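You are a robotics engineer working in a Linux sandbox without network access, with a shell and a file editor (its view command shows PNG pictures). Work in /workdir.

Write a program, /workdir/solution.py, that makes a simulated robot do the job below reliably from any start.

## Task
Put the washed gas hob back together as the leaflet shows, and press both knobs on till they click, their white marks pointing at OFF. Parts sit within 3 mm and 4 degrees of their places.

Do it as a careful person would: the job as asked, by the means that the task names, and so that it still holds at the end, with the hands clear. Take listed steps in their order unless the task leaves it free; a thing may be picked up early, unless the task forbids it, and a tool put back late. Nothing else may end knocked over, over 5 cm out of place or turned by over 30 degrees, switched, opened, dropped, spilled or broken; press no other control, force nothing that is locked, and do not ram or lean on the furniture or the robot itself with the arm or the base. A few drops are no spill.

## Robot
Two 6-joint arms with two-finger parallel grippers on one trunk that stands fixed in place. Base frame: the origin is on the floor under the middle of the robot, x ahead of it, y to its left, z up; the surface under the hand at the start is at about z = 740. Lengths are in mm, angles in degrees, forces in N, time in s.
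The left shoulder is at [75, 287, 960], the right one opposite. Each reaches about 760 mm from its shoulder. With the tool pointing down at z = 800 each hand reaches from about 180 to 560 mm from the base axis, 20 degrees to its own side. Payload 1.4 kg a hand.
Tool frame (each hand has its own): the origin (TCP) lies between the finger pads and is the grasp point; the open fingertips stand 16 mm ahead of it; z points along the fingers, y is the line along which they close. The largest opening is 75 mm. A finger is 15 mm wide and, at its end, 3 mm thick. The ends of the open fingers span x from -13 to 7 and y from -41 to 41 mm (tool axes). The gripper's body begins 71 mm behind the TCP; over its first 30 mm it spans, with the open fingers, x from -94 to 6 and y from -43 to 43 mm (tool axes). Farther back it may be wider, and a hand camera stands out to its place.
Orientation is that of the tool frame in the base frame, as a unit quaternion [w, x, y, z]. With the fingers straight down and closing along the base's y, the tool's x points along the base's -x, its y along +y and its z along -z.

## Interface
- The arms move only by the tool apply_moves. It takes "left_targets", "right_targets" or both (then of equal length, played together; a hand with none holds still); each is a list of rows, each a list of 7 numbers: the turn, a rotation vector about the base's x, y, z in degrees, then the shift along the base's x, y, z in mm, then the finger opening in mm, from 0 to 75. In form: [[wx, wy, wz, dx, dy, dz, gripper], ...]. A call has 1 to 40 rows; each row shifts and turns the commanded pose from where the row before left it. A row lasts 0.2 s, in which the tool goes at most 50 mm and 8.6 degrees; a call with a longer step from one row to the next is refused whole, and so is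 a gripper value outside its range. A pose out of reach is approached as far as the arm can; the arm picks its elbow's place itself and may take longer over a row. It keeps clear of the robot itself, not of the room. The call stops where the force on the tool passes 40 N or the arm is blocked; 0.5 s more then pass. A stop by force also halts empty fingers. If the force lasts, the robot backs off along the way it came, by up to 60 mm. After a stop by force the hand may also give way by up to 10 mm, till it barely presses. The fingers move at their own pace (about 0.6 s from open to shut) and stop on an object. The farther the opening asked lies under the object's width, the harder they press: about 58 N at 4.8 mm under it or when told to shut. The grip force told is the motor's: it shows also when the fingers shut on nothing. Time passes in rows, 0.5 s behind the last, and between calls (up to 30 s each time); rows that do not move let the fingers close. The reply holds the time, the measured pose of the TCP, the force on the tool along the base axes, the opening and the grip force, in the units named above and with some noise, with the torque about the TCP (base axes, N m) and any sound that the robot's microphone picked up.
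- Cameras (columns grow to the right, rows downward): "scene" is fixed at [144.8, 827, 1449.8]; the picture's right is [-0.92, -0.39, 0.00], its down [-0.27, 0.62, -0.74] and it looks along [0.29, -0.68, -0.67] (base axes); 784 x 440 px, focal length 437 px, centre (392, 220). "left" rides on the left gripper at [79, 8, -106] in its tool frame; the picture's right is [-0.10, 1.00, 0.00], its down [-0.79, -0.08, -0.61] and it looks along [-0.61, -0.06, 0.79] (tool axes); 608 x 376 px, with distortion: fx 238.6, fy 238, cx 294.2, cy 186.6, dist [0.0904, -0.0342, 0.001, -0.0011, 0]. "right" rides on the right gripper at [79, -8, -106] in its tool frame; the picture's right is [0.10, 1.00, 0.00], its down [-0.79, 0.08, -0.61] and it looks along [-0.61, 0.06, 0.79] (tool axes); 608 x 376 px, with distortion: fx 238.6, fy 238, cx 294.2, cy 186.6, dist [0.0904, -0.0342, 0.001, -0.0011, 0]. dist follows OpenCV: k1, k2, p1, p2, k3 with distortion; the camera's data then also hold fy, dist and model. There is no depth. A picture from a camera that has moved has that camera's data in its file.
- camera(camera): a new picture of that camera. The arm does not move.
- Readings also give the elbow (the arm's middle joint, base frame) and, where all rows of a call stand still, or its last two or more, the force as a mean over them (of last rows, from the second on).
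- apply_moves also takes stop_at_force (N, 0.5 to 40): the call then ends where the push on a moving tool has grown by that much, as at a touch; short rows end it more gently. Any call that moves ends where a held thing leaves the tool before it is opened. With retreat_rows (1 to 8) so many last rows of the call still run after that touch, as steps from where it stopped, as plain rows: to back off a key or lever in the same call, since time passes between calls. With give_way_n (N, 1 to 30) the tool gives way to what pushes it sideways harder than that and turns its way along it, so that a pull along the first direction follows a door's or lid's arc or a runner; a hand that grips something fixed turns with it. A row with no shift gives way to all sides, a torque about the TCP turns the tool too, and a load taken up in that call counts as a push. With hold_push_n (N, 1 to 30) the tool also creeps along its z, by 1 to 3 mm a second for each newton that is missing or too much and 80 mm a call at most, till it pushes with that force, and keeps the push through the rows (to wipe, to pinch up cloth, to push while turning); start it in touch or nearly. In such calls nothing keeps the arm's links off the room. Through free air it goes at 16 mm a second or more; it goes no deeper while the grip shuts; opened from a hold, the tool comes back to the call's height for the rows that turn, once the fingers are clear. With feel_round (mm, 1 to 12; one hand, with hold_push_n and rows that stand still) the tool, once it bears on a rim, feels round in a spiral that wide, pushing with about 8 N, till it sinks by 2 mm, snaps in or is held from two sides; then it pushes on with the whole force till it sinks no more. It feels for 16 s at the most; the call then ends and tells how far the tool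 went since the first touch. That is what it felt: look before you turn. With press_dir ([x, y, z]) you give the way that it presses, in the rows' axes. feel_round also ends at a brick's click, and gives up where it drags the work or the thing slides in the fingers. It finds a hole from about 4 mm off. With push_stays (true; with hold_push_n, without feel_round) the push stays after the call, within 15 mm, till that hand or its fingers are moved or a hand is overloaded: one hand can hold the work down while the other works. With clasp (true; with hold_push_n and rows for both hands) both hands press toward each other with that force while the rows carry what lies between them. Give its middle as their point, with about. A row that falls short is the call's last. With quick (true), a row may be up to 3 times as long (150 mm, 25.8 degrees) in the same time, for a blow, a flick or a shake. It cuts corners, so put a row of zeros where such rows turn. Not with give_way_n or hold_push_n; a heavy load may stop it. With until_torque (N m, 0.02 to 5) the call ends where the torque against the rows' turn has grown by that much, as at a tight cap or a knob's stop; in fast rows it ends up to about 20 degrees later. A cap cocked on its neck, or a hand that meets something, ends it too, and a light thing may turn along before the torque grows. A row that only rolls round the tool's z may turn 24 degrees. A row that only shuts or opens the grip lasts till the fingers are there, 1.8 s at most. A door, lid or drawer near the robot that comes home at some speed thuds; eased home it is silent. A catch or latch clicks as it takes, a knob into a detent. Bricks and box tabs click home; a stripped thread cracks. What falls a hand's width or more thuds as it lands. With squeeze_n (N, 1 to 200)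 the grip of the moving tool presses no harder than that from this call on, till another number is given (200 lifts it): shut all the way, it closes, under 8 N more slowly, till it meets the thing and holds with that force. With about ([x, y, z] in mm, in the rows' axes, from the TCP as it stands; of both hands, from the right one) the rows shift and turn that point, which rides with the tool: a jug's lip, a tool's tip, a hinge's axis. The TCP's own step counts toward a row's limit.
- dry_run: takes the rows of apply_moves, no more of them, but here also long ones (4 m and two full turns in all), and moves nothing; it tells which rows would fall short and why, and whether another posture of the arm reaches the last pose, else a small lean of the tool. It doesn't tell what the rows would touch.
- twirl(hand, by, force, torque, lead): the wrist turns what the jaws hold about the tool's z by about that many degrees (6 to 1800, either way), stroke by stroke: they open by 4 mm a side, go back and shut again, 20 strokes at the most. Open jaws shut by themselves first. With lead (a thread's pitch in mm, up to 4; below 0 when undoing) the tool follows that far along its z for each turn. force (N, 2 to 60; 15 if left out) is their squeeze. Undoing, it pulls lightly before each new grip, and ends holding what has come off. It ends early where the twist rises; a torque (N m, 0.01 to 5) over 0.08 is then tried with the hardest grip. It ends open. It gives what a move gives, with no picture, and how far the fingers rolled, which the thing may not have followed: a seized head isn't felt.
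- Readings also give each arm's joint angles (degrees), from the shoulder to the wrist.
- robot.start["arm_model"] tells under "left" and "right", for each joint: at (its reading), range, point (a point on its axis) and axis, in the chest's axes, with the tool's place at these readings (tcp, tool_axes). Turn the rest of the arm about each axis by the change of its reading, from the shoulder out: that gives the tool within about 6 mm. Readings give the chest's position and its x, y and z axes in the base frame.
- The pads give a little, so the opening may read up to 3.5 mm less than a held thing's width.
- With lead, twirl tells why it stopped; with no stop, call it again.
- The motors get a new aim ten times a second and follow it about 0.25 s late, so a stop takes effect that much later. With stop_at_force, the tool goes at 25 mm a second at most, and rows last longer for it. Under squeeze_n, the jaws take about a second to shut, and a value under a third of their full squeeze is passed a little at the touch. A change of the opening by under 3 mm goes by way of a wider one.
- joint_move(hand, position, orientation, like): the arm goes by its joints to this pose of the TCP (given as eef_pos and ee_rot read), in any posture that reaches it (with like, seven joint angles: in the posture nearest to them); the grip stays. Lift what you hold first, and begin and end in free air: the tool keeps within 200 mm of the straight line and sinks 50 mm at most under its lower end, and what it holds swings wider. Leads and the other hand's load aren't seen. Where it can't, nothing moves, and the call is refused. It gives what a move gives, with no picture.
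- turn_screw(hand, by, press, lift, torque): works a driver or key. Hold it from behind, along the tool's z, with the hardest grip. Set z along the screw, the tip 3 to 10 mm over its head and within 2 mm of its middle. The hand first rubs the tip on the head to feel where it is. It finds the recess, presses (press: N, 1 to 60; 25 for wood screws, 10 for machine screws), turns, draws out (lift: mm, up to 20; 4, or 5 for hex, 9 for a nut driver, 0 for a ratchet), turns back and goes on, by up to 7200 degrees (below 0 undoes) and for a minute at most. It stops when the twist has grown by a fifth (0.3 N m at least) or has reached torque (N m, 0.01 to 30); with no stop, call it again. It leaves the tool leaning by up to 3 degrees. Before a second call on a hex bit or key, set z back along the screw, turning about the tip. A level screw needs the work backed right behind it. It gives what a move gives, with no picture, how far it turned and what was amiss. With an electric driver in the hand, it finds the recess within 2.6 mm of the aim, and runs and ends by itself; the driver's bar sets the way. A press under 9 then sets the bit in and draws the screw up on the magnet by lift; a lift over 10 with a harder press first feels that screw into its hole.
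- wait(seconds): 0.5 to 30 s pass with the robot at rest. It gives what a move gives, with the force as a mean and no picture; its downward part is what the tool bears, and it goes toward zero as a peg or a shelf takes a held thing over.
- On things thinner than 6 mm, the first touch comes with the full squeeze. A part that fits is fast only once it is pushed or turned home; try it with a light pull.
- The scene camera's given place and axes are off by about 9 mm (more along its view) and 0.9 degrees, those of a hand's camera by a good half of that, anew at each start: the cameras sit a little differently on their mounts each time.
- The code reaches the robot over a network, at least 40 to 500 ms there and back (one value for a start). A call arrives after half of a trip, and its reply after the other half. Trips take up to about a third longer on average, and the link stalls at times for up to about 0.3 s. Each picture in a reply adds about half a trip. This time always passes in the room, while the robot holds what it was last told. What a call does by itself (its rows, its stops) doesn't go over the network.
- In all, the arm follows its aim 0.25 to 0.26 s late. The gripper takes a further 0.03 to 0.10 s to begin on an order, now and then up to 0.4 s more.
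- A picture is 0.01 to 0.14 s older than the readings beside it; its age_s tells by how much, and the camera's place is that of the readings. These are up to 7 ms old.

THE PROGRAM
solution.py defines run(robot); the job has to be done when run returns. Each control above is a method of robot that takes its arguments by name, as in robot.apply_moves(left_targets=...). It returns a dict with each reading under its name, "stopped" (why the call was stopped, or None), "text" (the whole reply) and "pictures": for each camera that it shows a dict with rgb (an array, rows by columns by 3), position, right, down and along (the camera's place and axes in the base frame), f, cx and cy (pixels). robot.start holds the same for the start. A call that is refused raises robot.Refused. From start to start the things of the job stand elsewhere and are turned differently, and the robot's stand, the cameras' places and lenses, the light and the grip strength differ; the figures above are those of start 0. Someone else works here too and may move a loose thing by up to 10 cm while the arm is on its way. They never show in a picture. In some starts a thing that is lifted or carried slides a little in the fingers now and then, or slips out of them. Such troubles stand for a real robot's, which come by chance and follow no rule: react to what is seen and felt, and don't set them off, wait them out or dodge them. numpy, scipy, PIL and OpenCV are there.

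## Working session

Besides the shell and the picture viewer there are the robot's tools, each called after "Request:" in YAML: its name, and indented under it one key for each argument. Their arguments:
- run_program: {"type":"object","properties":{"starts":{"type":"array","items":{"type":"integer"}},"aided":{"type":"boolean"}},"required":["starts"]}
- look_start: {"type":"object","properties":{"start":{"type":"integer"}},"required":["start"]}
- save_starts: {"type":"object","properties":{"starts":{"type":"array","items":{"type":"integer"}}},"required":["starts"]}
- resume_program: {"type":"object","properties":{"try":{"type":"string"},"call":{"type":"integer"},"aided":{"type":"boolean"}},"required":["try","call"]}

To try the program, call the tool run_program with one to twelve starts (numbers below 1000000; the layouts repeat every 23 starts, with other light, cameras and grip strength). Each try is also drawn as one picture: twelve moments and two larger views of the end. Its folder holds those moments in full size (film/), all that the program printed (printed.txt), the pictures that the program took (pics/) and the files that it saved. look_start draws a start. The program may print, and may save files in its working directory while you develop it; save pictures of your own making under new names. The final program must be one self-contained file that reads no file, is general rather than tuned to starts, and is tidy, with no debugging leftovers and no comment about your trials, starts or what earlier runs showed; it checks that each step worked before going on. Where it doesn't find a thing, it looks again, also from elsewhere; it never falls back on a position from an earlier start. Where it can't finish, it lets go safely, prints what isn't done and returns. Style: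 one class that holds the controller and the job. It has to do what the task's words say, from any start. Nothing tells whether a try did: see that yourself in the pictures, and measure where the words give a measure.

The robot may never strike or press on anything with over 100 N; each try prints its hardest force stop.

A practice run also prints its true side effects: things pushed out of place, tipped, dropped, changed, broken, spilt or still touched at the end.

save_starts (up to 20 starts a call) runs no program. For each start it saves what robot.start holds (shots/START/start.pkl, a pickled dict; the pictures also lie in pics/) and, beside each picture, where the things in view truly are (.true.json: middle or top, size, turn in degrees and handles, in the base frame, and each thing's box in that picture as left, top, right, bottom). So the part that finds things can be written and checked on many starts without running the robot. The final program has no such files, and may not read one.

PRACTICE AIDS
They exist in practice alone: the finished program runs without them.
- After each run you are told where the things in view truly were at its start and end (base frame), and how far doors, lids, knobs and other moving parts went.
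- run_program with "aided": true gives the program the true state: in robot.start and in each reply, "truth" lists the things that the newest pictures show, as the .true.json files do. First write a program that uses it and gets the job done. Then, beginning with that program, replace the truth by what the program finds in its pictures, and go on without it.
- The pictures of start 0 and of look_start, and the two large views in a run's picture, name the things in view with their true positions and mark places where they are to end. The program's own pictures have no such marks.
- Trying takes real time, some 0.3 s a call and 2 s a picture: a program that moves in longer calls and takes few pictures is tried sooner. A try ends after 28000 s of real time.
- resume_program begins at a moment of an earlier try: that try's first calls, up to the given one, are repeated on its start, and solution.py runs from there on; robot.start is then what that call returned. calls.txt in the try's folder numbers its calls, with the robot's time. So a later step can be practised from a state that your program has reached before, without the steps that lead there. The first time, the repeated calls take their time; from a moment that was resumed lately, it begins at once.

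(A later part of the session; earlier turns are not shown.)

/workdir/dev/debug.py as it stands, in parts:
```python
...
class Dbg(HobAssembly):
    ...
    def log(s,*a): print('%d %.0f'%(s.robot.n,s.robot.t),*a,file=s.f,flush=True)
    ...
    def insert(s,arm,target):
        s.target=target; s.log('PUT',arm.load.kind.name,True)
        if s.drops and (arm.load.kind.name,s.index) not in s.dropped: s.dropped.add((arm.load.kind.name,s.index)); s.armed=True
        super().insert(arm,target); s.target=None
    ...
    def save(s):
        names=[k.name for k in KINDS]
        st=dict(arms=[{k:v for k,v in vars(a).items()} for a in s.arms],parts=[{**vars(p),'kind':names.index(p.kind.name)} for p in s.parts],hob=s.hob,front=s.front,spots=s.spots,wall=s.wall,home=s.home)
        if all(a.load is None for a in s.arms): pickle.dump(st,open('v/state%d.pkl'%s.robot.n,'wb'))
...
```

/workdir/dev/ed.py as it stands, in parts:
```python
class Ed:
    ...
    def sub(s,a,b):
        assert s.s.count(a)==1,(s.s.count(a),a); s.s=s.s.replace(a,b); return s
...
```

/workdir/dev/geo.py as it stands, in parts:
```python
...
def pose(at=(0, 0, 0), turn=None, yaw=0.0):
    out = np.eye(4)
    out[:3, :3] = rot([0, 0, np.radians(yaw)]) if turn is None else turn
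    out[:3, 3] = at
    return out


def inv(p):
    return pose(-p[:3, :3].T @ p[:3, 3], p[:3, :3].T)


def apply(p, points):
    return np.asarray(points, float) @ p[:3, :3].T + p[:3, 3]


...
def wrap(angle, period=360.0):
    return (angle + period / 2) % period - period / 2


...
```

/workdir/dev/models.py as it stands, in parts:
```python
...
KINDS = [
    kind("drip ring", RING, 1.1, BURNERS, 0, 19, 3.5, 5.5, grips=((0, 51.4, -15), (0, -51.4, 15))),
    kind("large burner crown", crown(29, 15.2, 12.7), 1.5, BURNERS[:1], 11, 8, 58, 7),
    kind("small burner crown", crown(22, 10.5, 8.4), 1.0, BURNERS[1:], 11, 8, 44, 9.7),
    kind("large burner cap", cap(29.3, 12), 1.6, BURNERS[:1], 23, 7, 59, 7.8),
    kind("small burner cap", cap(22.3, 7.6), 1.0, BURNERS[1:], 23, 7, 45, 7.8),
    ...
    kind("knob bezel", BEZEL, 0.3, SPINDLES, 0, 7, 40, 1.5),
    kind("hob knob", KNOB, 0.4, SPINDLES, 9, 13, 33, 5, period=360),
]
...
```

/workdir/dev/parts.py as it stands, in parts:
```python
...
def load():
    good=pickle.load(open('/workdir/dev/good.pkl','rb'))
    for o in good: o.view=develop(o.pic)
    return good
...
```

```bash
cd /workdir && sed -n 900,1230p solution.py
```

```text
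        if hob:
            things.append((HOB, inv(view.camera) @ self.hob))
        for part in self.parts:
            if part is not but:
                place = view.tool @ arm.grip if part is arm.load else inv(view.camera) @ part.place
                things.append((part.kind.model, place))
        return things

    @staticmethod
    def expectation(arm, place_of):
        """A pose that depends on the calibration, and the information matrix of that forecast."""
        rates = jacobian(place_of, arm.calibration)
        return place_of(arm.calibration), np.linalg.inv(rates @ arm.doubt @ rates.T)

    def learn(self, view, place_of, found, trust=1.0):
        """A Kalman update of the arm's calibration by a pose found in the picture."""
        arm, x, info = view.arm, view.arm.calibration, found.info * trust
        for _ in range(2):
            rates = jacobian(place_of, x)
            spreads = rates @ arm.doubt @ rates.T
            miss = offset(place_of(x), found.place) + rates @ (x - arm.calibration)
            x = arm.calibration + arm.doubt @ rates.T @ np.linalg.solve(spreads, miss)
        doubt = arm.doubt - arm.doubt @ rates.T @ np.linalg.solve(np.eye(6) + info @ spreads, info) @ rates @ arm.doubt
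        arm.calibration, arm.doubt = x, (doubt + doubt.T) / 2
        self.place_camera(view)

    def calibrate_on_fingers(self, view):
        def tool_in_camera(x):
            return inv(nudged(view.arm.mount, x[MOUNT]))
        arm, model = view.arm, view.robot[0][0]
        place, prior = self.expectation(arm, tool_in_camera)
        if not arm.finger_sightings:
            tries = [fit(view, model, place, prior, [(HAND_BODY, start)], (16, 10, 6, 4, 3, 2), start)
                     for start in (inv(arm.mount @ pose(shift)) for shift in MOUNT_GUESSES)]
            view.tool = max(tries, key=lambda found: found.share).place
        found = fit(view, model, place, prior, [(HAND_BODY, view.tool)], (6, 4, 3, 2), view.tool)
        if found.share > .6:
            self.learn(view, tool_in_camera, found, trust=.3)
            arm.finger_sightings += 1
        self.place_camera(view)

    def calibrate_on_hob(self, view):
        def hob_in_camera(x):
            return inv(self.camera_at(view, x)) @ self.hob
        arm, others = view.arm, self.scenery(view, hob=False)
        if self.hob is None and not self.discover_hob(view):
            return
        place, prior = self.expectation(arm, hob_in_camera)
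        found = fit(view, HOB, place, prior, others, (4, 3, 2, 2) if arm.sightings > 5 else (9, 6, 4, 3, 2, 2))
        if found.share < .8 and arm.sightings < 6:
            tries = [fit(view, HOB, place, prior, others, start=guess) for guess in hob_guesses(view, others)
                     if np.linalg.norm(offset(place, guess)[3:]) < .5]
            found = max([found, *tries], key=lambda f: f.share * min(f.count, 150))
        elif found.share < .65 and found.seen > 90:
            doubt, arm.doubt = arm.doubt, arm.doubt + np.diag(SURPRISE ** 2)
            wider = fit(view, HOB, *self.expectation(arm, hob_in_camera), others, (12, 8, 5, 3, 2, 2))
            found, arm.doubt = (wider, arm.doubt) if wider.share > max(found.share + .2, .7) else (found, doubt)
        view.hob = found
        if (found.share > .55 and found.count > 25) if arm.sightings > 3 else (found.share > .77 and found.count > 200):
            self.learn(view, hob_in_camera, found)
            arm.sightings += 1

    def discover_hob(self, view):
        tries = [fit(view, HOB, guess, spread(20, 6), view.robot) for guess in hob_guesses(view, view.robot)]
        tries = [found for found in tries if found.share > .77 and found.count > 200]
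        if tries:
            seen = view.camera @ max(tries, key=lambda found: found.share).place
            self.hob = pose((*seen[:2, 3], TABLE + PLATE_HEIGHT), yaw=yaw_of(seen))
            self.front = self.hob @ pose(yaw=0 if self.hob[0, 1] > 0 else 180)
        return bool(tries)

    def track_hob(self, view):
        """Measures the hob anew after it has been moved: roughly at first, and then with its parts drawn along."""
        rough = [pose((x, y, 0), yaw=turn) for x, y in ((0, 0), (0, 12), (0, -12), (12, 0), (-12, 0))
                 for turn in range(-12, 13, 4)]
        for starts in (rough, [pose()]):
            place, others = inv(view.camera) @ self.hob, self.scenery(view, hob=False)
            found = max((fit(view, HOB, place, SLID_ON_TABLE, others, (12, 8, 5, 3, 2, 2), place @ start)
                         for start in starts), key=lambda f: f.share)
            if found.share > .5 and found.count > 80:
                seen = view.camera @ found.place
                self.move_hob(pose((*seen[:2, 3], self.hob[2, 3]), yaw=yaw_of(seen)) @ inv(self.hob))
        self.hob_moved = found.share < .65 or found.count < 100

    def move_hob(self, change):
        change = pose(change[:3, 3], yaw=yaw_of(change))        # or rounding errors would feed on themselves
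        self.hob, self.front = change @ self.hob, change @ self.front
        for part in self.parts:
            if part.seat is not None:
                part.place = change @ part.place

    def look_at(self, arm, point, distance=300, swing=0, tilt=12):
        """Takes a picture of a point from a pose that suits the arm, swung round the point by about so many degrees."""
        outward = np.degrees(np.arctan2(*(point - arm.shoulder)[1::-1]))
        choices = np.array([(a, t) for a in range(-50, 51, 10) for t in range(-16, 57, 8)])
        back = pose(-apply(arm.mount, FREE_SIGHT * distance))
        tools = [pose(point, facing(outward + a, t)) @ back for a, t in choices]
        costs = self.strain(arm, tools, point, 120) / 3 + (((choices - [swing, tilt]) / [14, 10]) ** 2).sum(1)
        if np.isinf(costs.min()):
            return None
        arm.opening = 75
        self.travel(arm, tools[costs.argmin()])
        return self.look(arm)

    def survey(self):
        """Lets each arm find the hob and learn its own errors on it from several sides, and then finds the parts."""
        for arm in self.arms:
            self.park(arm)
        views = []
        for arm in self.arms:
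            self.sight_hob(arm)
            for i, (x, y, z, distance, swing, tilt) in enumerate(SURVEY):
                view = self.look_at(arm, apply(self.front, (x * -arm.side, y, z)), distance, swing * arm.side, tilt)
                if i < 3 and arm is self.arms[0]:
                    self.anchor(arm)
                elif i >= 3:
                    views.append(view)
        self.home = self.front
        self.collect(views, KINDS)

    def sight_hob(self, arm):
        for x, y in ((560, 50), (660, 30), (460, 50), (560, -60), (560, 150), (660, -60), (460, -60)):
            point = np.array([x, y * arm.side, TABLE + PLATE_HEIGHT])
            if self.hob is None:
                self.look_at(arm, point - [40, 0, 0], 380, 15 * arm.side, 20)
            else:
                self.look_at(arm, point + (self.hob[:3, 3] - [560, 0, point[2]]), 330, 15 * arm.side, 20)
            if arm.sightings:
                return
        raise RuntimeError("the hob is not to be seen")

    def anchor(self, arm):
        """Shifts and turns the hob's assumed pose, so that this arm's shoulder comes to stand where it is meant to."""
        base = arm.calibration[BASE]
        change = pose(arm.shoulder) @ inv(pose(arm.shoulder + [*base[:2], 0], yaw=np.degrees(base[5])))
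        self.move_hob(change)
        base[:] = offset(pose(arm.shoulder), change @ nudged(pose(arm.shoulder), base))

    def examine(self, view, kind, place, others, prior=LYING_FLAT, reaches=(5, 3, 2, 2), start=None, known=False):
        """Fits a part near this pose in the camera; the result's quality is 0 where it can't be that part."""
        found = fit(view, kind.model, place, prior, others, reaches, start)
        if not kind.period:
            found.place = found.place @ pose(yaw=-yaw_of(inv(place) @ found.place))
        whole = len(visible_edges(view, kind.model, found.place, ()).points)
        found.quality = 0.0
        if known and found.count >= 10 or found.count >= 20 and colour_fits(view, kind, found.place, others):
            if kind.model is not KNOB or mark_fits(view, found.place):
                found.quality = found.share * min(found.seen / whole / .7, 1)
        return found

    def sight(self, view, slope, kind, place, span, others):
        """Looks for a part within span of this pose in the camera, turned in any way."""
        turns = {0: [0], 90: range(-40, 50, 10), 360: range(0, 360, 45)}[kind.period]
        score, place = max((scan(view, slope, kind.model, place @ pose(yaw=turn), span) for turn in turns),
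                           key=lambda result: result[0])
        if score < .25:
            return SimpleNamespace(place=place, quality=0.0)
        if kind.period == 360:
            place = max((scan(view, slope, kind.model, place @ pose(yaw=turn), 6) for turn in range(0, 360, 12)),
                        key=lambda result: result[0])[1]
        ends = (0, 180) if kind.period == 360 else (0,)
        return clearest(self.examine(view, kind, place @ pose(yaw=turn), others) for turn in ends)

    def sightings(self, view, kind, level):
        """All places on a level plane where the picture seems to show a part of this kind."""
        others = self.scenery(view, hob=level == TABLE)
        slope, eye = slopes(view, others, kind.brass), view.camera[:3, 3]
        rows, columns = view.grey.shape
        uv = np.array([(u, v) for u in range(44, columns, 87) for v in range(40, rows - 80, 70)])
        for ray in np.c_[unbend(view, uv), np.ones(len(uv))] @ view.camera[:3, :3].T:
            at = eye + ray * (eye[2] - level) / max(-ray[2], .01)
            distance = np.linalg.norm(at - eye)
            if distance < 460:
                span = .16 * distance ** 2 / (eye[2] - level)
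                found = self.sight(view, slope, kind, inv(view.camera) @ pose(at), span, others)
                place = view.camera @ found.place
                x, y = apply(inv(self.front), place[:3, 3])[:2]
                on_hob = (np.abs([x, y]) < HOB_HALF).all()
                on_table = abs(x) < 580 and y < (280 if abs(x) > 200 else 125) and not on_hob
                if (on_table and found.quality > .5) if level == TABLE else (on_hob and found.quality > .65):
                    quality = found.quality * share_in_frame(view, kind.model, found.place) - distance / 3000
                    if quality > .2:
                        yield SimpleNamespace(kind=kind, place=place, seat=None, flat=level == TABLE, quality=quality)

    def collect(self, views, kinds, levels=(TABLE,), earlier=()):
        """Adds the missing parts, the clearest first, from what these pictures show and from an earlier list."""
        seen = [part for view in views if view for kind in kinds if self.missing(kind) for level in levels
                for part in self.sightings(view, kind, level)]
        for part in earlier:
            part.quality *= .8
        for part in sorted([*seen, *earlier], key=lambda part: -part.quality):
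            if self.missing(part.kind) and self.is_free(part.kind, part.place, share=.7):
                self.parts.append(part)
                self.wall = min(self.wall, part.place[1, 3] - min(part.kind.radius, 70) - 10)

    def missing(self, kind):
        return len(kind.seats) - sum(part.kind is kind for part in self.parts)

    def is_free(self, kind, place, but=None, share=1.0):
        """Whether a part of this kind would lie clear of the loose parts here, by this share of their two radii."""
        return all(np.linalg.norm((part.place - place)[:2, 3]) / share
                   > min(part.kind.radius, 75) + min(kind.radius, 75)
                   for part in self.parts if part is not but and part.seat is None)

    def search(self, kind, near=None):
        """Looks for a missing part: round its last place, then everywhere, taking stock of all loose parts anew."""
        def view_of(point, swing):
            return self.look_at(min(self.arms, key=lambda arm: np.linalg.norm(arm.shoulder - point)), point, 300, swing)

        levels = TABLE, TABLE + PLATE_HEIGHT
        for swing in (0, 30, -30) * (near is not None):
            self.collect([view_of(near, swing)], [kind], {*levels, levels[1] + kind.seats[0][2, 3]})
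            if not self.missing(kind):
                return
        for swing, outward, away in ((20, 60, -50), (-20, -40, 50), (0, 70, 20)):
            views = [view_of(apply(self.front, ((x + outward) * side, y + away, z)), swing * side)
                     for side in (1, -1) for x, y, z, *_ in SURVEY[2:]]
            loose = [part for part in self.parts if part.seat is None]
            self.parts = [part for part in self.parts if part.seat is not None]
            self.collect(views, KINDS, levels, loose)
            if not self.missing(kind):
                return
        raise RuntimeError(f"a {kind.name} is not to be found")

    def forget(self, part):
        """Drops a part that has gone from the list, so that it is searched for."""
        self.parts = [other for other in self.parts if other is not part]
        self.lost_at = part.place[:3, 3]

    def track(self, view, part, span=10):
        """Measures a lying part anew, and tells whether it could, since the robot itself may be in the way."""
        if view is None or share_in_sight(view, part.kind.model, inv(view.camera) @ part.place, view.robot[-1:]) < .5:
            return False
        others, place = self.scenery(view, but=part), inv(view.camera) @ part.place
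        found = self.examine(view, part.kind, place, others, LYING_FLAT if part.flat else LYING_ANYHOW, known=True)
        if found.quality < .6:
            again = self.sight(view, slopes(view, view.robot, part.kind.brass), part.kind, place, span, others)
            found = clearest([found, again])
            if part.kind.brass and self.overturned(view, part.kind, place, others) > max(found.quality + .2, .6):
                raise RuntimeError(f"the {part.kind.name} lies upside down")
        if found.quality < .35:
            self.forget(part)
            raise RuntimeError(f"the {part.kind.name} is not where it was")
        part.place = view.camera @ found.place
        return True

    def overturned(self, view, kind, place, others):
        """How well the picture shows a part lying upside down about this pose in the camera."""
        place = place @ pose((0, 0, kind.height), rot([np.pi, 0, 0]))
        return clearest(self.examine(view, kind, place @ pose((x, y, 0)), others, reaches=(8, 5, 3, 2, 2), known=True)
                        for x in (-6, 0, 6) for y in (-6, 0, 6)).quality

    def track_load(self, view):
        """Measures how the held part sits in the fingers; it may have slid between the pads or turned about them."""
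        arm, kind = view.arm, view.arm.load.kind
        others, place = self.scenery(view, but=arm.load), view.tool @ arm.first_grip

        def moved(x):
            return nudged(pose(PAD), x) @ inv(pose(PAD)) @ arm.first_grip

        rates = jacobian(moved, np.zeros(6))
        steady, loose = (np.linalg.inv(rates @ np.linalg.inv(give) @ rates.T)
                         for give in (spread(.6, 1.2), spread((3, .7, 4), (3, 8, 3))))
        found = self.examine(view, kind, place, others, steady, start=view.tool @ arm.grip, known=True)
        if found.quality < .85 * arm.best_quality:
            starts = [view.tool @ moved(np.array([x, 0, z, 0, np.radians(turn), 0]))
                      for x, z, turn in ((0, 0, 0), (0, 5, 0), (4, 3, 0), (-4, 3, 0), (0, 0, 10), (0, 0, -10))]
            slid = clearest(self.examine(view, kind, place, others, loose, (9, 6, 4, 3, 2, 2), start, known=True)
                            for start in starts)
            # A gleaming part looks nearer than it is, so a slide upward needs better proof.
            risen = view.camera[2, :3] @ (apply(slid.place @ inv(arm.first_grip), PAD) - apply(view.tool, PAD))
            if slid.quality > max(found.quality + np.interp(risen, [.5, 3], [.12, .4]), .5):
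                found, arm.first_grip = slid, inv(view.tool) @ slid.place
        if found.quality > .4:
            arm.grip, arm.best_quality = inv(view.tool) @ found.place, max(found.quality, .95 * arm.best_quality)

    # ------------------------------------------------------------ planning

    def grasp_costs(self, part, place, any_bearing=False):
        """The strain of each grasp of the part at this place, by arm, grip, tilt and bearing."""
        kind = part.kind
        costs = np.full((2, len(kind.grips), len(TILTS), len(BEARINGS)), np.inf)
        for a, arm in enumerate(self.arms):
            outward = np.degrees(np.arctan2(*(place[:3, 3] - arm.shoulder)[1::-1]))
            usable = np.abs(wrap(yaw_of(place) + BEARINGS - outward)) < 110
            if kind.period == 90 and not any_bearing:
                usable &= BEARINGS % 90 == 0
            for g, grip in enumerate(kind.grips):
                tools = [grasp_pose(kind, place[:3, 3], yaw_of(place) + bearing, tilt, grip)
                         for tilt in TILTS for bearing in BEARINGS[usable]]
                strains = self.strain(arm, tools, place[:3, 3], kind.opening, part)
                costs[a, g][:, usable] = strains.reshape(len(TILTS), -1)
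        return costs + ((np.array(TILTS)[:, None] - 12) / 35) ** 2

    def plan(self, part, seat):
        """Chooses the grasp and the part's next pose: its seat, or a spot from which it can be gripped better."""
        kind, count = part.kind, len(BEARINGS)
        turned = (np.arange(count)[:, None] + np.arange(count)) % count

        def carries(start, end):
            return start[..., None] + end[..., turned]      # by arm, grip, tilt, bearing and turn

        still_to_turn = np.where(BEARINGS % (kind.period or 10) == 0, 0, np.inf)
        here, there = self.grasp_costs(part, part.place), self.grasp_costs(part, seat)
        for a, azimuth, tilt in self.tried:
            here[a] += 4 * np.exp(-(wrap(yaw_of(part.place) + BEARINGS - azimuth) / 20) ** 2
                                  - ((np.array(TILTS)[:, None] - tilt) / 15) ** 2)
        there += np.maximum(-5 - np.array(TILTS)[:, None], 0) / 7       # leaning back, the camera judges heights badly
        options = [(carries(here, there) + still_to_turn, seat)]
        if options[0][0].min() > RELAY_COST + 2:
            spots = [place for radius, place in self.spots if radius > kind.radius - 15] + [part.place]
            spots += [self.hob @ pose((0, SPINDLES[0][1], 0))] * int(kind.radius < 35)
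            for spot in spots:
                if self.is_free(kind, spot, but=part, share=1.2) or spot is part.place:
                    spot = pose(spot[:3, 3])
                    between = self.grasp_costs(part, spot, any_bearing=True)
                    onward = (carries(between, there).min((0, 1, 2, 3)) + still_to_turn[turned]).min(1)
                    options.append((carries(here, between) + onward + RELAY_COST, spot))
        costs, site = min(options, key=lambda option: option[0].min())
        if np.isinf(costs.min()):
            raise RuntimeError(f"no grasp brings the {kind.name} to its place")
        a, g, t, b, turn = np.unravel_index(costs.argmin(), costs.shape)
        self.tried.append((a, yaw_of(part.place) + BEARINGS[b], TILTS[t]))
        return SimpleNamespace(arm=self.arms[a], grip=kind.grips[g], tilt=TILTS[t], bearing=BEARINGS[b],
                               target=site @ pose(yaw=BEARINGS[turn]), final=site is seat, cost=costs.min())

    # ------------------------------------------------------------ handling

    @staticmethod
    def is_gripped(arm, part):
        return max(part.kind.width - 5, 1.5) < arm.width < part.kind.width + 3
```

```bash
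cd /workdir && sed -n 1230,1560p solution.py; cat dev/debug.py
```

```text
        return max(part.kind.width - 5, 1.5) < arm.width < part.kind.width + 3

    def pick(self, part, plan):
        arm, kind, planned = plan.arm, part.kind, part.place

        def grasp(height=0.0):
            azimuth = yaw_of(part.place) + plan.bearing
            return lifted(grasp_pose(kind, part.place[:3, 3], azimuth, plan.tilt, plan.grip), height)

        def follow(view, span):
            seen = self.track(view, part, span)
            change = inv(planned) @ part.place
            if np.linalg.norm(change[:3, 3]) > 20 or abs(yaw_of(change)) > 12:
                raise RuntimeError(f"the {kind.name} lies elsewhere than planned")
            return seen

        def hover():
            arm.opening = kind.opening
            self.travel(arm, grasp(over + 28))

        over = kind.height - kind.tip
        hover()
        if not follow(self.look(arm), 25):
            follow(self.look_at(arm, part.place[:3, 3], 260), 25)
            hover()
        self.drive(arm, [self.reachable(arm, grasp(over + 10))], pace=8)
        self.drive(arm, [self.reachable(arm, grasp())], pace=8)
        ahead = np.zeros(3)     # a miss that keeps coming back is made up for
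        for step in range(9):
            follow(self.look(arm), 10)
            miss = (self.tool(arm) - grasp())[:3, 3]
            if abs(miss[2]) > 1.3 + .3 * step or np.hypot(*miss[:2]) > 4:
                ahead = np.clip(ahead - .4 * miss * (step > 1), -8, 8)
                self.drive(arm, [self.reachable(arm, pose(ahead) @ grasp(height)) for height in (12, 0)], pace=8)
            elif np.hypot(*miss[:2]) > 2 + .3 * step:
                self.trim(arm, pose(PAD), -miss[:2])
            else:
                break
        else:
            raise RuntimeError(f"the {arm.name} hand does not come to rest at the {kind.name}")
        self.set_fingers(arm, 0)
        if not self.is_gripped(arm, part):
            self.forget(part)
            raise RuntimeError(f"the fingers closed to {arm.width} mm on the {kind.name}")
        arm.load, arm.grip = part, inv(self.tool(arm)) @ part.place
        arm.grip[1, 3] = (inv(grasp()) @ part.place)[1, 3]
        arm.first_grip, arm.best_quality = arm.grip, .9
        if part.flat:
            self.spots.append((kind.radius, part.place))
        self.rise(arm, 25)
        self.track_load(self.look(arm))

    def holding(self, arm, target, height):
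        """The joint angles that put the held part so high over its target."""
        return self.reachable(arm, lifted(target, height) @ inv(arm.grip))

    def height_over(self, arm, target):
        return (self.tool(arm) @ arm.grip - target)[2, 3]

    def line_up(self, arm, mouth):
        """Poises the held part a little over this pose, so that the shoulder alone will lower it there."""
        kind = arm.load.kind
        for step in range(8):
            self.track_load(self.look(arm))
            held, sinking = self.tool(arm) @ arm.grip, rates_of(arm, arm.grip)[:3, 1]
            height = self.height_over(arm, mouth)
            miss = (held - mouth)[:2, 3] - sinking[:2] * height / sinking[2]
            turn = wrap(yaw_of(mouth) - yaw_of(held)) if kind.period else None
            error = np.hypot(*miss) + abs(np.radians(turn or 0)) * kind.radius
            if error > 4 or not 3 < height < 13 or lean_of(held) > 3.5:
                poised = self.holding(arm, mouth, 0) + SHOULDER * 8 / sinking[2]
                self.drive(arm, [self.holding(arm, mouth, 20)] * int(height < 16) + [poised], pace=8)
            elif error > .7 + .1 * step:
                self.trim(arm, arm.grip, -miss, turn)
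            else:
                break

    def lower(self, arm, target, mouth=None):
        """Lowers the held part, by the shoulder alone till it is in its seat's mouth, then straight till it rests."""
        height, entered = self.height_over(arm, target), arm.q
        if mouth is not None:
            height, entered = mouth - 3, arm.q + SHOULDER * (mouth - 3 - height) / rates_of(arm, arm.grip)[2, 1]
        for _ in range(4):
            way = self.holding(arm, target, max(height - 12, -6)) - self.holding(arm, target, height)
            self.drive(arm, [entered, entered + way], pace=4, free=False)
            before, height, entered = height, self.height_over(arm, target), arm.q
            if height < 1 or before - height < 2:
                break

    def press_home(self, arm):
        """Presses the held knob straight down, harder and harder, until it clicks."""
        rest, give = arm.q + arm.bias, yielding(arm.q, arm.grip[:3, 3])
        for force in range(7, 26, 3):
            if not self.clicked:
                self.send(arm, [rest + give * (force - less) for less in (2, 1, 0, 0, 0)])
        return self.clicked

    def lay_down(self, arm, spot):
        """Lays the held part on a flat spot."""
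        self.travel(arm, lifted(spot, 25) @ inv(arm.grip))
        self.track_load(self.look(arm))
        self.drive(arm, [self.holding(arm, spot, 8)], pace=8)
        self.lower(arm, spot)
        self.track_load(self.look(arm))
        arm.load.flat = True
        self.release(arm)

    def insert(self, arm, seat):
        """Puts the held part into its seat. Where it lands on the rim, the next try makes up for the miss."""
        kind = arm.load.kind
        mouth = lifted(seat, kind.engage)
        self.travel(arm, lifted(mouth, 25) @ inv(arm.grip))
        for _ in range(5):
            self.line_up(arm, mouth)
            self.lower(arm, seat, kind.engage)
            self.track_load(self.look(arm))
            miss = (self.tool(arm) @ arm.grip - seat)[:3, 3]
            if (miss[2] < 3 or self.clicked) and (kind.model is not KNOB or self.press_home(arm)):
                arm.load.flat = False
                return self.release(arm)
            mouth[:2, 3] -= miss[:2] * min(.6, 1 / np.hypot(*miss[:2]))
            self.drive(arm, [self.holding(arm, mouth, 20)], pace=8)
        raise RuntimeError(f"the {kind.name} does not go down into its place")

    def release(self, arm):
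        part = arm.load
        self.relax(arm, 3 * self.clicked)       # a knob that has clicked must not be tugged at
        part.place, arm.load = self.tool(arm) @ arm.grip, None
        self.set_fingers(arm, min(part.kind.width + 14, 75))
        self.rise(arm, part.kind.height - part.kind.tip + 25)

    def measure_in_seat(self, view, part, seat):
        """Measures a part at its seat. Gives the quality of the find, and whether it puts the part amiss.

        The seat holds a part sideways, so one that is amiss rides high on it, lies well off it or is turned.
        """
        kind, others, place = part.kind, self.scenery(view, but=part), inv(view.camera) @ seat
        snug = self.examine(view, kind, place, others, spread(.7, 1), (3, 2, 2), known=True)
        starts = [inv(view.camera) @ part.place] + [place @ pose(yaw=turn) for turn in (-10, 10) * (kind.period == 360)]
        loose = clearest(self.examine(view, kind, place, others, LYING_ANYHOW, (8, 5, 3, 2, 2), start, known=True)
                         for start in starts)
        found = loose if loose.quality > max(snug.quality + .12, .45) else snug
        miss = offset(place, found.place)
        amiss = miss[2] > 2.2 or np.linalg.norm(miss[:3]) > 6 or abs(np.degrees(miss[5])) > 3.3
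        part.place = view.camera @ (found if amiss else snug).place
        return found.quality, amiss

    def is_seated(self, arm, part, seat):
        """Whether the part that went down into its seat still looks right; in doubt, a second view decides."""
        quality, amiss = self.measure_in_seat(self.look(arm), part, seat)
        if amiss or quality < .45:
            view = self.look_at(arm, seat[:3, 3], 220)
            amiss = self.measure_in_seat(view, part, seat)[1] if view else amiss
        return not amiss

    def recover(self, arm):
        """After a mishap: lays down what the hand still holds, and takes the open hand up."""
        part = arm.load
        if part is not None and self.is_gripped(arm, part):
            spots = [place for radius, place in self.spots if radius >= part.kind.radius]
            try:
                self.rise(arm, 30)
                self.lay_down(arm, part.place if part.flat else spots[-1])
            finally:
                if arm.load is not None:
                    self.release(arm)
        elif not arm.parked:
            if part is not None:
                part.place, arm.load = self.tool(arm) @ arm.grip, None
                self.forget(part)
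            self.set_fingers(arm, max(arm.opening, min(arm.width + 14, 75)))
            self.rise(arm, 40)

    # ------------------------------------------------------------ a hob whose spindles are out of reach

    def draw_near(self):
        """Tells whether the spindles are in reach. If not, lays a part aside or, with all clear, pulls the hob."""
        spindles = [apply(self.home @ inv(self.front) @ self.hob, (*at, 0)) for at in SPINDLES]
        way = max(min(np.hypot(*(at - arm.shoulder)[:2]) for arm in self.arms) for at in spindles) - KNOB_REACH
        if way < 15:
            return True
        goal = self.home @ pose((0, -way - 15, 0))

        def in_the_way(place):
            x, y = apply(inv(goal), place[:3, 3])[:2]
            return abs(x) < HOB_HALF[0] + 60 and -y < HOB_HALF[1] + 120

        self.spots = [(radius, place) for radius, place in self.spots if not in_the_way(place)]
        for kind, index in STEPS[-4:]:
            part = self.part_for(kind, index)
            if in_the_way(part.place):
                self.lay_aside(part, self.hob @ kind.seats[index])
                return False
        return self.walk_hob(goal, -1)

    def lay_aside(self, part, seat):
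        """Takes a part to the free spot that is nearest to its seat; a wide spot has room for two."""
        spots = [pose(place[:3, 3] + shift * (radius > 50) * self.front[:3, 1], yaw=yaw_of(part.place))
                 for radius, place in self.spots for shift in (-35, 35)]
        spots = [spot for spot in spots if self.is_free(part.kind, spot, share=1.5)]
        if not spots:
            raise RuntimeError(f"there is no room to lay the {part.kind.name} aside")
        self.relay(part, self.plan(part, min(spots, key=lambda spot: np.linalg.norm((spot - seat)[:3, 3]))))

    def walk_hob(self, goal, sense):
        """Tells whether the hob has come to this pose. If not, pulls (sense -1) or pushes (1) the end that lags."""
        def lag(arm):
            return sense * (apply(inv(self.front) @ goal, (-HOB_END * arm.side, 0, 0)))[1]

        for arm in self.arms:
            if self.hob_moved:
                self.look_at(arm, self.hob[:3, 3], 300, 0, 20)
        if self.hob_moved:
            raise RuntimeError("the hob is not where it was moved to")
        arm = max(self.arms, key=lag)
        if lag(arm) < 18:
            return True
        if sense < 0:
            socket = min(apply(self.hob, np.c_[SOCKETS, np.zeros(8)]), key=lambda at: np.linalg.norm(at - arm.shoulder))
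            touch = grasp_pose(SimpleNamespace(tip=-1), socket, yaw_of(self.front) + 90, 55, (2, 0, 0))
            off, arm.opening = np.array([0, 0, 15]), 36
        else:       # with the hand on its side, nothing but the fingertips meets the hob
            touch = self.front @ pose((-HOB_END * arm.side, -HOB_HALF[1] - 7, -27), facing(90, 55))
            touch = touch @ pose((0, 0, -FINGERTIP), yaw=90 * arm.side)
            off, arm.opening = -15 * self.front[:3, 1], 3
        self.travel(arm, pose(2 * off) @ touch)
        for share in (1, 0):
            self.look(arm)
            self.drive(arm, [self.reachable(arm, pose(share * off) @ touch)], pace=8)
        if sense < 0:
            self.set_fingers(arm, 0)
            if not 12 < arm.width < 21:
                raise RuntimeError(f"the fingers closed to {arm.width} mm on the hob's socket")
        self.shove(arm, sense, min(lag(arm), 75))
        self.set_fingers(arm, 36 if sense < 0 else 3)
        self.drive(arm, [self.reachable(arm, pose(2.5 * off) @ self.tool(arm))], pace=8)
        self.look_at(arm, self.hob[:3, 3], 300, 0, 20)
        return False

    def shove(self, arm, sense, way):
        """Slides one end of the hob with the hand that touches it, leaning on harder until it yields."""
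        start, heading, force, moved = self.tool(arm), sense * self.front[:3, 1], 4, np.zeros(3)
        pivot, effort = self.front @ pose((HOB_HALF[0] * arm.side, 0, 0)), heading + [0, 0, .5 if sense < 0 else -.05]
        self.hob_moved = True
        while moved @ heading < way - 3 and abs(moved[2]) < 17 and force < 21:      # pushing fingertips creep upward
            q = self.reachable(arm, pose(moved * [1, 1, 0] + 8 * heading) @ start)
            self.send(arm, np.linspace(inverse(0, arm.command), q + arm.bias + force * yielding(q, PAD, effort), 5))
            step = (self.tool(arm) - start)[:3, 3] - moved
            moved, force = moved + step, force + 2 * (step @ heading < 4)
            turn = np.degrees(step @ self.front[:3, 1] / (HOB_HALF[0] + HOB_END))
            self.move_hob(pivot @ pose(yaw=-arm.side * turn) @ inv(pivot))
        self.relax(arm)

    # ------------------------------------------------------------ the job

    def part_for(self, kind, index):
        """The loose part that is meant for this seat."""
        if self.missing(kind):
            self.search(kind, self.lost_at)
        side = kind.seats[index][0, 3]
        return max((part for part in self.parts if part.kind is kind and part.seat is None),
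                   key=lambda part: (not part.flat, side * apply(inv(self.hob), part.place[:3, 3])[0]))

    def relay(self, part, plan):
        self.pick(part, plan)
        self.lay_down(plan.arm, plan.target)
        self.tried = []
        self.track(self.look(plan.arm), part)

    def advance(self, kind, index):
        """Carries a part one leg toward its seat, and tells whether it is then seated."""
        part = self.part_for(kind, index)
        plan, self.clicked = self.plan(part, self.hob @ kind.seats[index]), False
        if plan.final:
            self.pick(part, plan)
            self.insert(plan.arm, plan.target)
            if self.is_seated(plan.arm, part, plan.target) and (kind.model is not KNOB or self.clicked):
                part.seat = index
        else:
            self.relay(part, plan)
        return part.seat is not None

    def persist(self, step, *arguments):
        """Repeats a step until it tells that it is done, clearing up after each mishap."""
        self.tried, troubled = [], False
        for _ in range(14):
            try:
                for arm in self.arms * troubled:
                    self.recover(arm)
                troubled = False
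                if step(*arguments):
                    return True
            except (RuntimeError, self.robot.Refused) as trouble:
                print(f"Trying again: {trouble}")
                troubled = True
        return False

    def install(self, kind, index):
        if kind.model is SUPPORT and index == 0:
            self.persist(self.draw_near)
        return self.persist(self.advance, kind, index)

    def run(self):
        steps = list(STEPS)
        try:
            self.survey()
            while steps and self.install(*steps[0]):
                steps.pop(0)
            for arm in self.arms:
                self.recover(arm)
            if not self.persist(self.walk_hob, self.home, 1):
                print("The hob could not be pushed back to its place.")
            for arm in self.arms:
                self.park(arm)
        except (RuntimeError, self.robot.Refused) as trouble:
            print(f"Giving up: {trouble}")
        print("Not in place: " + ", ".join(kind.name for kind, _ in steps) if steps else "The hob is put together.")


def run(robot):
    HobAssembly(robot).run()
"""Development wrapper: logs, overlays, checkpoints."""
import sys,pickle,time,traceback,os,json
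sys.path.insert(0,'/workdir/dev')
import job
from job import *
from util import draw
np.set_printoptions(precision=1,suppress=True,linewidth=200)
class Spy:
    def __init__(s,robot): s.r=robot; s.n=0; s.start=robot.start; s.Refused=robot.Refused; s.truth=None; s.t=0; s.last=None; s.log=None
    def __getattr__(s,k):
        f=getattr(s.r,k)
        def g(**a):
            r=f(**a); s.n+=1; s.truth=r.get('truth') or s.truth; s.t=r.get('t',s.t)
            if k=='camera': s.pic=r['pictures'][a['camera']]
            else:
                s.last=r
                ex=[l for l in r['text'].split('\n') if not l.startswith(('t:','left_','right_','chest','stops so far','left joints','right joints'))]
                if ex and s.log: s.log('  REPLY',ex)
            return r
        return g
def d6(a,b):
    d=offset(a,b); return '[%.1f %.1f %.1f | %.1f %.1f %.1f]'%(*d[:3],*np.degrees(d[3:]))
class Dbg(HobAssembly):
    KEEP=True
    def new_arm(s,*a): return None if s.resumed else super().new_arm(*a)
    def __init__(s,robot,resume=None):
        s.resumed=resume; s.target=None; s.stop=None; s.f=open('log.txt','w'); s.t0=time.time(); s.nv=0; s.rec=[]; os.makedirs('v',exist_ok=True); s.quiet=False
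        robot=Spy(robot); robot.log=s.log; super().__init__(robot)
        if resume: s.restore('/workdir/runs/%s/v/state%d.pkl'%resume,resume[1])
    def log(s,*a): print('%d %.0f'%(s.robot.n,s.robot.t),*a,file=s.f,flush=True)
    def look(s,arm):
        x0=arm.calibration.copy(); v=super().look(arm); s.nv+=1; v.n=s.nv; s.view=v
        h=getattr(v,'hob',None)
        inn=d6(true_tool(arm,v.q,x0),true_tool(arm,v.q,arm.calibration))
        s.log('look',v.n,arm.name,'hob',h and '%.2f %d'%(h.share,h.count),'innov',inn)
        if s.KEEP:
            cv2.imwrite('v/%03d.png'%v.n,np.asarray(s.robot.pic['rgb'])[...,::-1])
            pickle.dump(dict(lens={k:w for k,w in s.robot.pic.items() if k!='rgb'},camera=v.camera,tool=v.tool,width=arm.width,hob=s.hob,arm=arm.name,q=v.q,play=arm.play,truth=s.robot.truth,
                parts=[(KINDS.index(p.kind) if False else [k.name for k in KINDS].index(p.kind.name),v.camera@v.tool@arm.grip if p is arm.load else p.place,p is arm.load,p.seat) for p in s.parts]),open('v/%03d.pkl'%v.n,'wb'))
        return v
    def drive(s,arm,w,pace=24,free=True):
        a=s.tool(arm); q0=arm.q; b0=arm.bias; super().drive(arm,w,pace,free); s.rec.append(dict(n=s.robot.n,side=arm.side,q0=q0,w=w,bias=b0,aim=inverse(0,arm.command),q=arm.q,pace=pace,free=free,load=arm.load and arm.load.kind.name,at=arm.load and arm.grip[:3,3])); g=true_tool(arm,w[-1],arm.calibration)
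        if pace<18: s.log('  drive' if free else '  press',(g-a)[:3,3],'err',(s.tool(arm)-g)[:3,3],'bias',np.degrees(arm.bias),*(() if free else ('F',np.array(s.robot.last[arm.name+'_ft_force']))))
    def trim(s,arm,frame,shift,turn=None):
        s.log('  trim',shift,turn and round(turn,1)); super().trim(arm,frame,shift,turn)
    def cross(s,arm,goal):
        super().cross(arm,goal); s.log('  cross',arm.name,goal[:3,3],'err',(s.tool(arm)-goal)[:3,3])
    def set_fingers(s,arm,o):
        a=s.tool(arm); super().set_fingers(arm,o); s.log('  fingers',o,arm.width,'moved',(s.tool(arm)-a)[:3,3])
    def examine(s,view,kind,place,others,*a,**k):
        f=super().examine(view,kind,place,others,*a,**k)
        s.ex=getattr(s,'ex',[])[-8:]+[f]
        if not s.quiet: s.log('  examine',kind.name,'q %.2f share %.2f n %d'%(f.quality,f.share,f.count),d6(place,f.place))
        return f
    def collect(s,*a,**k):
        s.quiet=True; t=time.time(); n=len(s.parts); super().collect(*a,**k); s.quiet=False
        for p in s.parts[n:]: s.log('  found',p.kind.name,p.place[:3,3],'yaw %.0f q %.2f'%(yaw_of(p.place),p.quality))
        s.log('collect %.1fs'%(time.time()-t),'missing',[k.name for k in KINDS if s.missing(k)])
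    def plan(s,part,seat):
        t=time.time(); p=super().plan(part,seat)
        s.log('PLAN',part.kind.name,p.arm.name,'grip',p.grip,'tilt',p.tilt,'az %.0f -> %.0f'%(wrap(yaw_of(part.place)+p.bearing),wrap(yaw_of(p.target)+p.bearing)),'cost %.1f'%p.cost,'final' if p.final else 'RELAY',p.target[:3,3],'%.1fs'%(time.time()-t)); return p
    def track_load(s,view):
        arm=view.arm; g=arm.grip; g0=arm.first_grip; s.quiet=True; s.ex=[]; super().track_load(view); s.quiet=False
        s.log('  load q','%.2f'%s.ex[0].quality,'%.2f'%max([0]+[f.quality for f in s.ex[1:]]),'SLID' if g0 is not arm.first_grip else '',d6(g0,arm.grip),'' if s.target is None else 'off '+d6(s.target,s.tool(arm)@arm.grip))
    def insert(s,arm,target):
        s.target=target; s.log('PUT',arm.load.kind.name,True)
        if s.drops and (arm.load.kind.name,s.index) not in s.dropped: s.dropped.add((arm.load.kind.name,s.index)); s.armed=True
        super().insert(arm,target); s.target=None
    drops=None; armed=False; dropped=set(); rng=np.random.default_rng(1)
    def send(s,arm,aims):
        if s.armed and arm.load is not None:
            s.armed=False; share=s.rng.uniform(*s.drops); super().send(arm,aims[:max(int(share*len(aims)),2)])
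            s.log('DROP',arm.load.kind.name,'%.2f'%share,(s.tool(arm)@arm.grip)[:3,3]); s.set_fingers(arm,arm.width+8); s.set_fingers(arm,0)
            raise RuntimeError('dropped on purpose')
        super().send(arm,aims)
    def lay_down(s,arm,target):
        s.target=target; s.log('PUT',arm.load.kind.name,False); super().lay_down(arm,target); s.target=None
    def press_home(s,arm):
        r=super().press_home(arm); s.log('PRESSED',r,s.robot.last.get(arm.name+'_mean force')); return r
    def recover(s,arm):
        s.log('RECOVER',arm.name,arm.load and arm.load.kind.name,arm.width); super().recover(arm)
    def search(s,kind,near=None):
        s.log('SEARCH',kind.name,near); super().search(kind,near)
    def advance(s,kind,index):
        try: return super().advance(kind,index)
        except RuntimeError as e: s.log('TROUBLE',e); raise
    def draw_near(s):
        s.save(); s.log('DRAW_NEAR')
        try: return super().draw_near()
        except RuntimeError as e: s.log('TROUBLE',e); raise
    def walk_hob(s,*a):
        s.save(); s.log('WALK',a[1],d6(s.front,a[0]))
        try: return super().walk_hob(*a)
        except RuntimeError as e: s.log('TROUBLE',e); raise
    def move_hob(s,c):
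        super().move_hob(c); l=s.robot.last
        if s.home is not None: s.log('  hob',s.hob[:2,3],'%.1f'%yaw_of(s.hob),*[(np.array(l[a.name+'_ft_force']),a.width,np.degrees(inverse(0,a.command)-a.q),s.tool(a)[:3,3]) for a in s.arms if not a.parked])
    def pick(s,part,plan):
        s.target=None; super().pick(part,plan)
    def is_seated(s,arm,part,target):
        r=super().is_seated(arm,part,target); s.log('SEATED',part.kind.name,r,d6(target,part.place)); return r
    def install(s,kind,index):
        s.index=index; s.save(); s.log('INSTALL',kind.name,index,'real %.0f cpu %.0f'%(time.time()-s.t0,time.process_time())); pickle.dump(s.rec,open('rec.pkl','wb'))
        if s.stop in ((kind.name,index),kind.name): raise KeyboardInterrupt
        return super().install(kind,index)
    def save(s):
        names=[k.name for k in KINDS]
        st=dict(arms=[{k:v for k,v in vars(a).items()} for a in s.arms],parts=[{**vars(p),'kind':names.index(p.kind.name)} for p in s.parts],hob=s.hob,front=s.front,spots=s.spots,wall=s.wall,home=s.home)
        if all(a.load is None for a in s.arms): pickle.dump(st,open('v/state%d.pkl'%s.robot.n,'wb'))
    def restore(s,path,n):
        st=pickle.load(open(path,'rb')); s.robot.n=n
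        s.arms=[SimpleNamespace(**{'finger_sightings':9,'astray':False,**a}) for a in st['arms']]; s.parts=[SimpleNamespace(**{'flat':p['seat'] is None,**p,'kind':KINDS[p['kind']]}) for p in st['parts']]
        s.hob,s.front,s.spots,s.wall=st['hob'],st['front'],st['spots'],st.get('wall',-460); s.home=st.get('home',s.front); s.home=s.home@pose(yaw=0 if s.home[0,1]>0 else 180)
def run(robot,stop=None,resume=None,drops=None):
    d=Dbg(robot,resume); d.stop=stop; d.drops=drops; d.rng=np.random.default_rng(int(abs(robot.start['left_eef_pos'][0])*10))
    if resume:
        d.survey=lambda:None; del STEPS[:sum(p.seat is not None for p in d.parts)]
    try: d.run()
    except KeyboardInterrupt: pass
    except Exception: d.log(traceback.format_exc()); print(traceback.format_exc()[-600:])
    d.log('END real %.0fs cpu %.0f'%(time.time()-d.t0,time.process_time())); pickle.dump(d.rec,open('rec.pkl','wb'))
    for a in d.arms: d.log(a.name,np.degrees(a.calibration[:18]).round(2).tolist(),a.calibration[18:21],np.degrees(a.calibration[21:24]),a.calibration[24:27],a.calibration[36])
```

```bash
cd /workdir && cat dev/usedev.sh dev/build.py dev/ed.py; ls runs/046_start301 | head -20; python3 - <<'E'
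import pickle,glob
f=sorted(glob.glob('/workdir/runs/046_start301/v/[0-9]*.pkl'))[-1]
d=pickle.load(open(f,'rb'))
for t in d['truth']: print(t)
E
tail -5 runs/046_start301/printed.txt; ls runs/045_start301
```

```text
cat > /workdir/solution.py <<'F'
import sys; sys.path.insert(0,'/workdir/dev'); import debug
def run(robot): debug.run(robot,stop=None)
F
"""Concatenates the sources into the self-contained solution.py."""
import re
HEAD='''"""Puts a gas hob back together with two soft arms.

The hand cameras fit edge models of the hob and its parts to each picture. The hob also serves as the
calibration target that tells where each hand truly is. Every part is picked, lined up over its seat by
sight, lowered and checked, in the order of the leaflet; the knobs are pressed on till they click.
Where the spindles lie out of reach, the hob is drawn nearer for the last steps and pushed back afterwards.
"""
'''
parts=[re.sub(r'^from (geo|arm|models) import \*\n','',open(f'/workdir/dev/{n}.py').read(),flags=re.M).strip('\n') for n in ('geo','models','arm','job')]
open('/workdir/solution.py','w').write(HEAD+'\n\n\n'.join(parts)+'\n')
class Ed:
    def __init__(s,f): s.f='/workdir/dev/'+f; s.s=open(s.f).read()
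    def sub(s,a,b):
        assert s.s.count(a)==1,(s.s.count(a),a); s.s=s.s.replace(a,b); return s
    def between(s,a,b,new):
        assert s.s.count(a)==1,(s.s.count(a),a); i=s.s.index(a); j=s.s.index(b,i); s.s=s.s[:i]+new+s.s[j:]; return s
    def save(s): open(s.f,'w').write(s.s)
calls.txt
film
film.png
log.txt
pics
printed.txt
rec.pkl
solution.py
v
{'name': 'gas hob', 'centre': [580.0, -61.0, 776.0], 'size': [380.0, 245.0, 73.0], 'yaw': -89.0, 'tilt': 0, 'foot_top_z': [740.0, 813.0]}
{'name': 'drip ring', 'centre': [613.0, 31.0, 798.0], 'size': [112.0, 112.0, 16.0], 'yaw': 173.0, 'tilt': 0, 'foot_top_z': [790.0, 806.0]}
{'name': 'large burner crown', 'centre': [613.0, 32.0, 811.0], 'size': [58.0, 58.0, 19.0], 'yaw': -11.0, 'tilt': 0, 'foot_top_z': [802.0, 821.0]}
{'name': 'large burner cap', 'centre': [613.0, 32.0, 822.0], 'size': [59.0, 59.0, 16.0], 'yaw': -3.0, 'tilt': 0, 'foot_top_z': [814.0, 830.0]}
{'name': 'pan support', 'centre': [612.0, 32.0, 815.0], 'size': [140.0, 140.0, 50.0], 'yaw': -179.0, 'tilt': 0, 'foot_top_z': [790.0, 840.0]}
{'name': 'knob bezel', 'centre': [494.0, -155.0, 794.0], 'size': [40.0, 40.0, 9.0], 'yaw': 127.0, 'tilt': 0, 'foot_top_z': [790.0, 799.0]}
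{'name': 'drip ring', 'centre': [616.0, -153.0, 798.0], 'size': [112.0, 112.0, 16.0], 'yaw': 16.0, 'tilt': 0, 'foot_top_z': [790.0, 806.0]}
{'name': 'small burner crown', 'centre': [616.0, -154.0, 811.0], 'size': [44.0, 44.0, 19.0], 'yaw': 118.0, 'tilt': 0, 'foot_top_z': [802.0, 821.0]}
{'name': 'small burner cap', 'centre': [616.0, -154.0, 822.0], 'size': [45.0, 45.0, 16.0], 'yaw': -123.0, 'tilt': 0, 'foot_top_z': [814.0, 830.0]}
{'name': 'pan support', 'centre': [616.0, -153.0, 815.0], 'size': [140.0, 140.0, 50.0], 'yaw': -89.0, 'tilt': 0, 'foot_top_z': [790.0, 840.0]}
{'name': 'knob bezel', 'centre': [490.0, 30.0, 794.0], 'size': [40.0, 40.0, 9.0], 'yaw': 4.0, 'tilt': 0, 'foot_top_z': [790.0, 799.0]}
{'name': 'hob knob', 'centre': [490.0, 30.0, 814.0], 'size': [34.0, 32.0, 30.0], 'yaw': -91.0, 'tilt': 0, 'foot_top_z': [799.0, 829.0]}
{'name': 'hob knob', 'centre': [493.0, -156.0, 814.0], 'size': [34.0, 32.0, 30.0], 'yaw': -89.0, 'tilt': 0, 'foot_top_z': [799.0, 829.0]}
{'name': 'leaflet', 'centre': [836.0, -41.0, 873.0], 'size': [420.0, 193.0, 265.0], 'yaw': -93.0, 'tilt': 0, 'foot_top_z': [740.0, 1005.0]}
{'name': 'pot of basil', 'centre': [40.0, 720.0, 1000.0], 'size': [128.0, 128.0, 200.0], 'yaw': 90.0, 'tilt': 0, 'foot_top_z': [900.0, 1100.0]}
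{'name': 'colander', 'centre': [280.0, 780.0, 953.0], 'size': [255.0, 201.0, 106.0], 'yaw': 110.0, 'tilt': 0, 'foot_top_z': [900.0, 1006.0], 'handles': [[237.0, 898.0, 1003.0], [323.0, 662.0, 1003.0]]}
Trying again: the drip ring is not where it was
The hob is put together.
calls.txt
film
film.png
pics
printed.txt
solution.py
```

```bash
cd /workdir/dev && PYTHONPATH=. python3 - <<'E'
from ed import Ed
Ed('models.py').sub('SPINDLES, 9, 13, 33, 5, period=360)','SPINDLES, 9, 13, 33, 6.5, period=360)').save()
e=Ed('debug.py')
e.sub("def run(robot,stop=None","""def verdict(truth,first):
    hob=[t for t in truth if t['name']=='gas hob'][0]; H=pose(hob['centre'],yaw=hob['yaw']); h0=[t for t in first if t['name']=='gas hob'][0]
    Z={'drip ring':798,'large burner crown':811,'small burner crown':811,'large burner cap':822,'small burner cap':822,'pan support':815,'knob bezel':794,'hob knob':814}
    bad=[]; worst=[0,0]; n=0
    for t in truth:
        k=[k for k in KINDS if k.name==t['name']]
        if not k: continue
        k=k[0]; n+=1; p=apply(inv(H),t['centre']); d=min(np.hypot(*(p-s[:3,3])[:2]) for s in k.seats); a=abs(wrap(t['yaw']-hob['yaw'],k.period)) if k.period else 0
        worst=[max(worst[0],d),max(worst[1],a)]
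        if d>3.4 or abs(t['centre'][2]-Z[k.name])>1 or a>4 or t['tilt']>3: bad.append((k.name,round(d,1),t['centre'][2]-Z[k.name],a,t['tilt']))
    return 'VERDICT %s n=%d worst %.1f mm %.0f deg hob moved %.0f mm %.0f deg'%(bad or 'OK',n,*worst,np.linalg.norm(np.subtract(hob['centre'],h0['centre'])),wrap(hob['yaw']-h0['yaw']))
def run(robot,stop=None""")
e.sub("    d.log('END real","""    try: d.log(verdict(robot.camera(camera='scene')['truth'],robot.start['truth']))
    except Exception as x: d.log('VERDICT none',repr(x))
    d.log('END real""")
e.save()
E
cd /workdir && sh dev/usedev.sh && python3 -c "
import sys,pickle,glob; sys.path.insert(0,'dev'); import debug
f=sorted(glob.glob('/workdir/runs/046_start301/v/[0-9]*.pkl'))
print(debug.verdict(pickle.load(open(f[-1],'rb'))['truth'],pickle.load(open(f[0],'rb'))['truth']))"
```

```text
VERDICT OK n=12 worst 2.7 mm 2 deg hob moved 0 mm 0 deg
```

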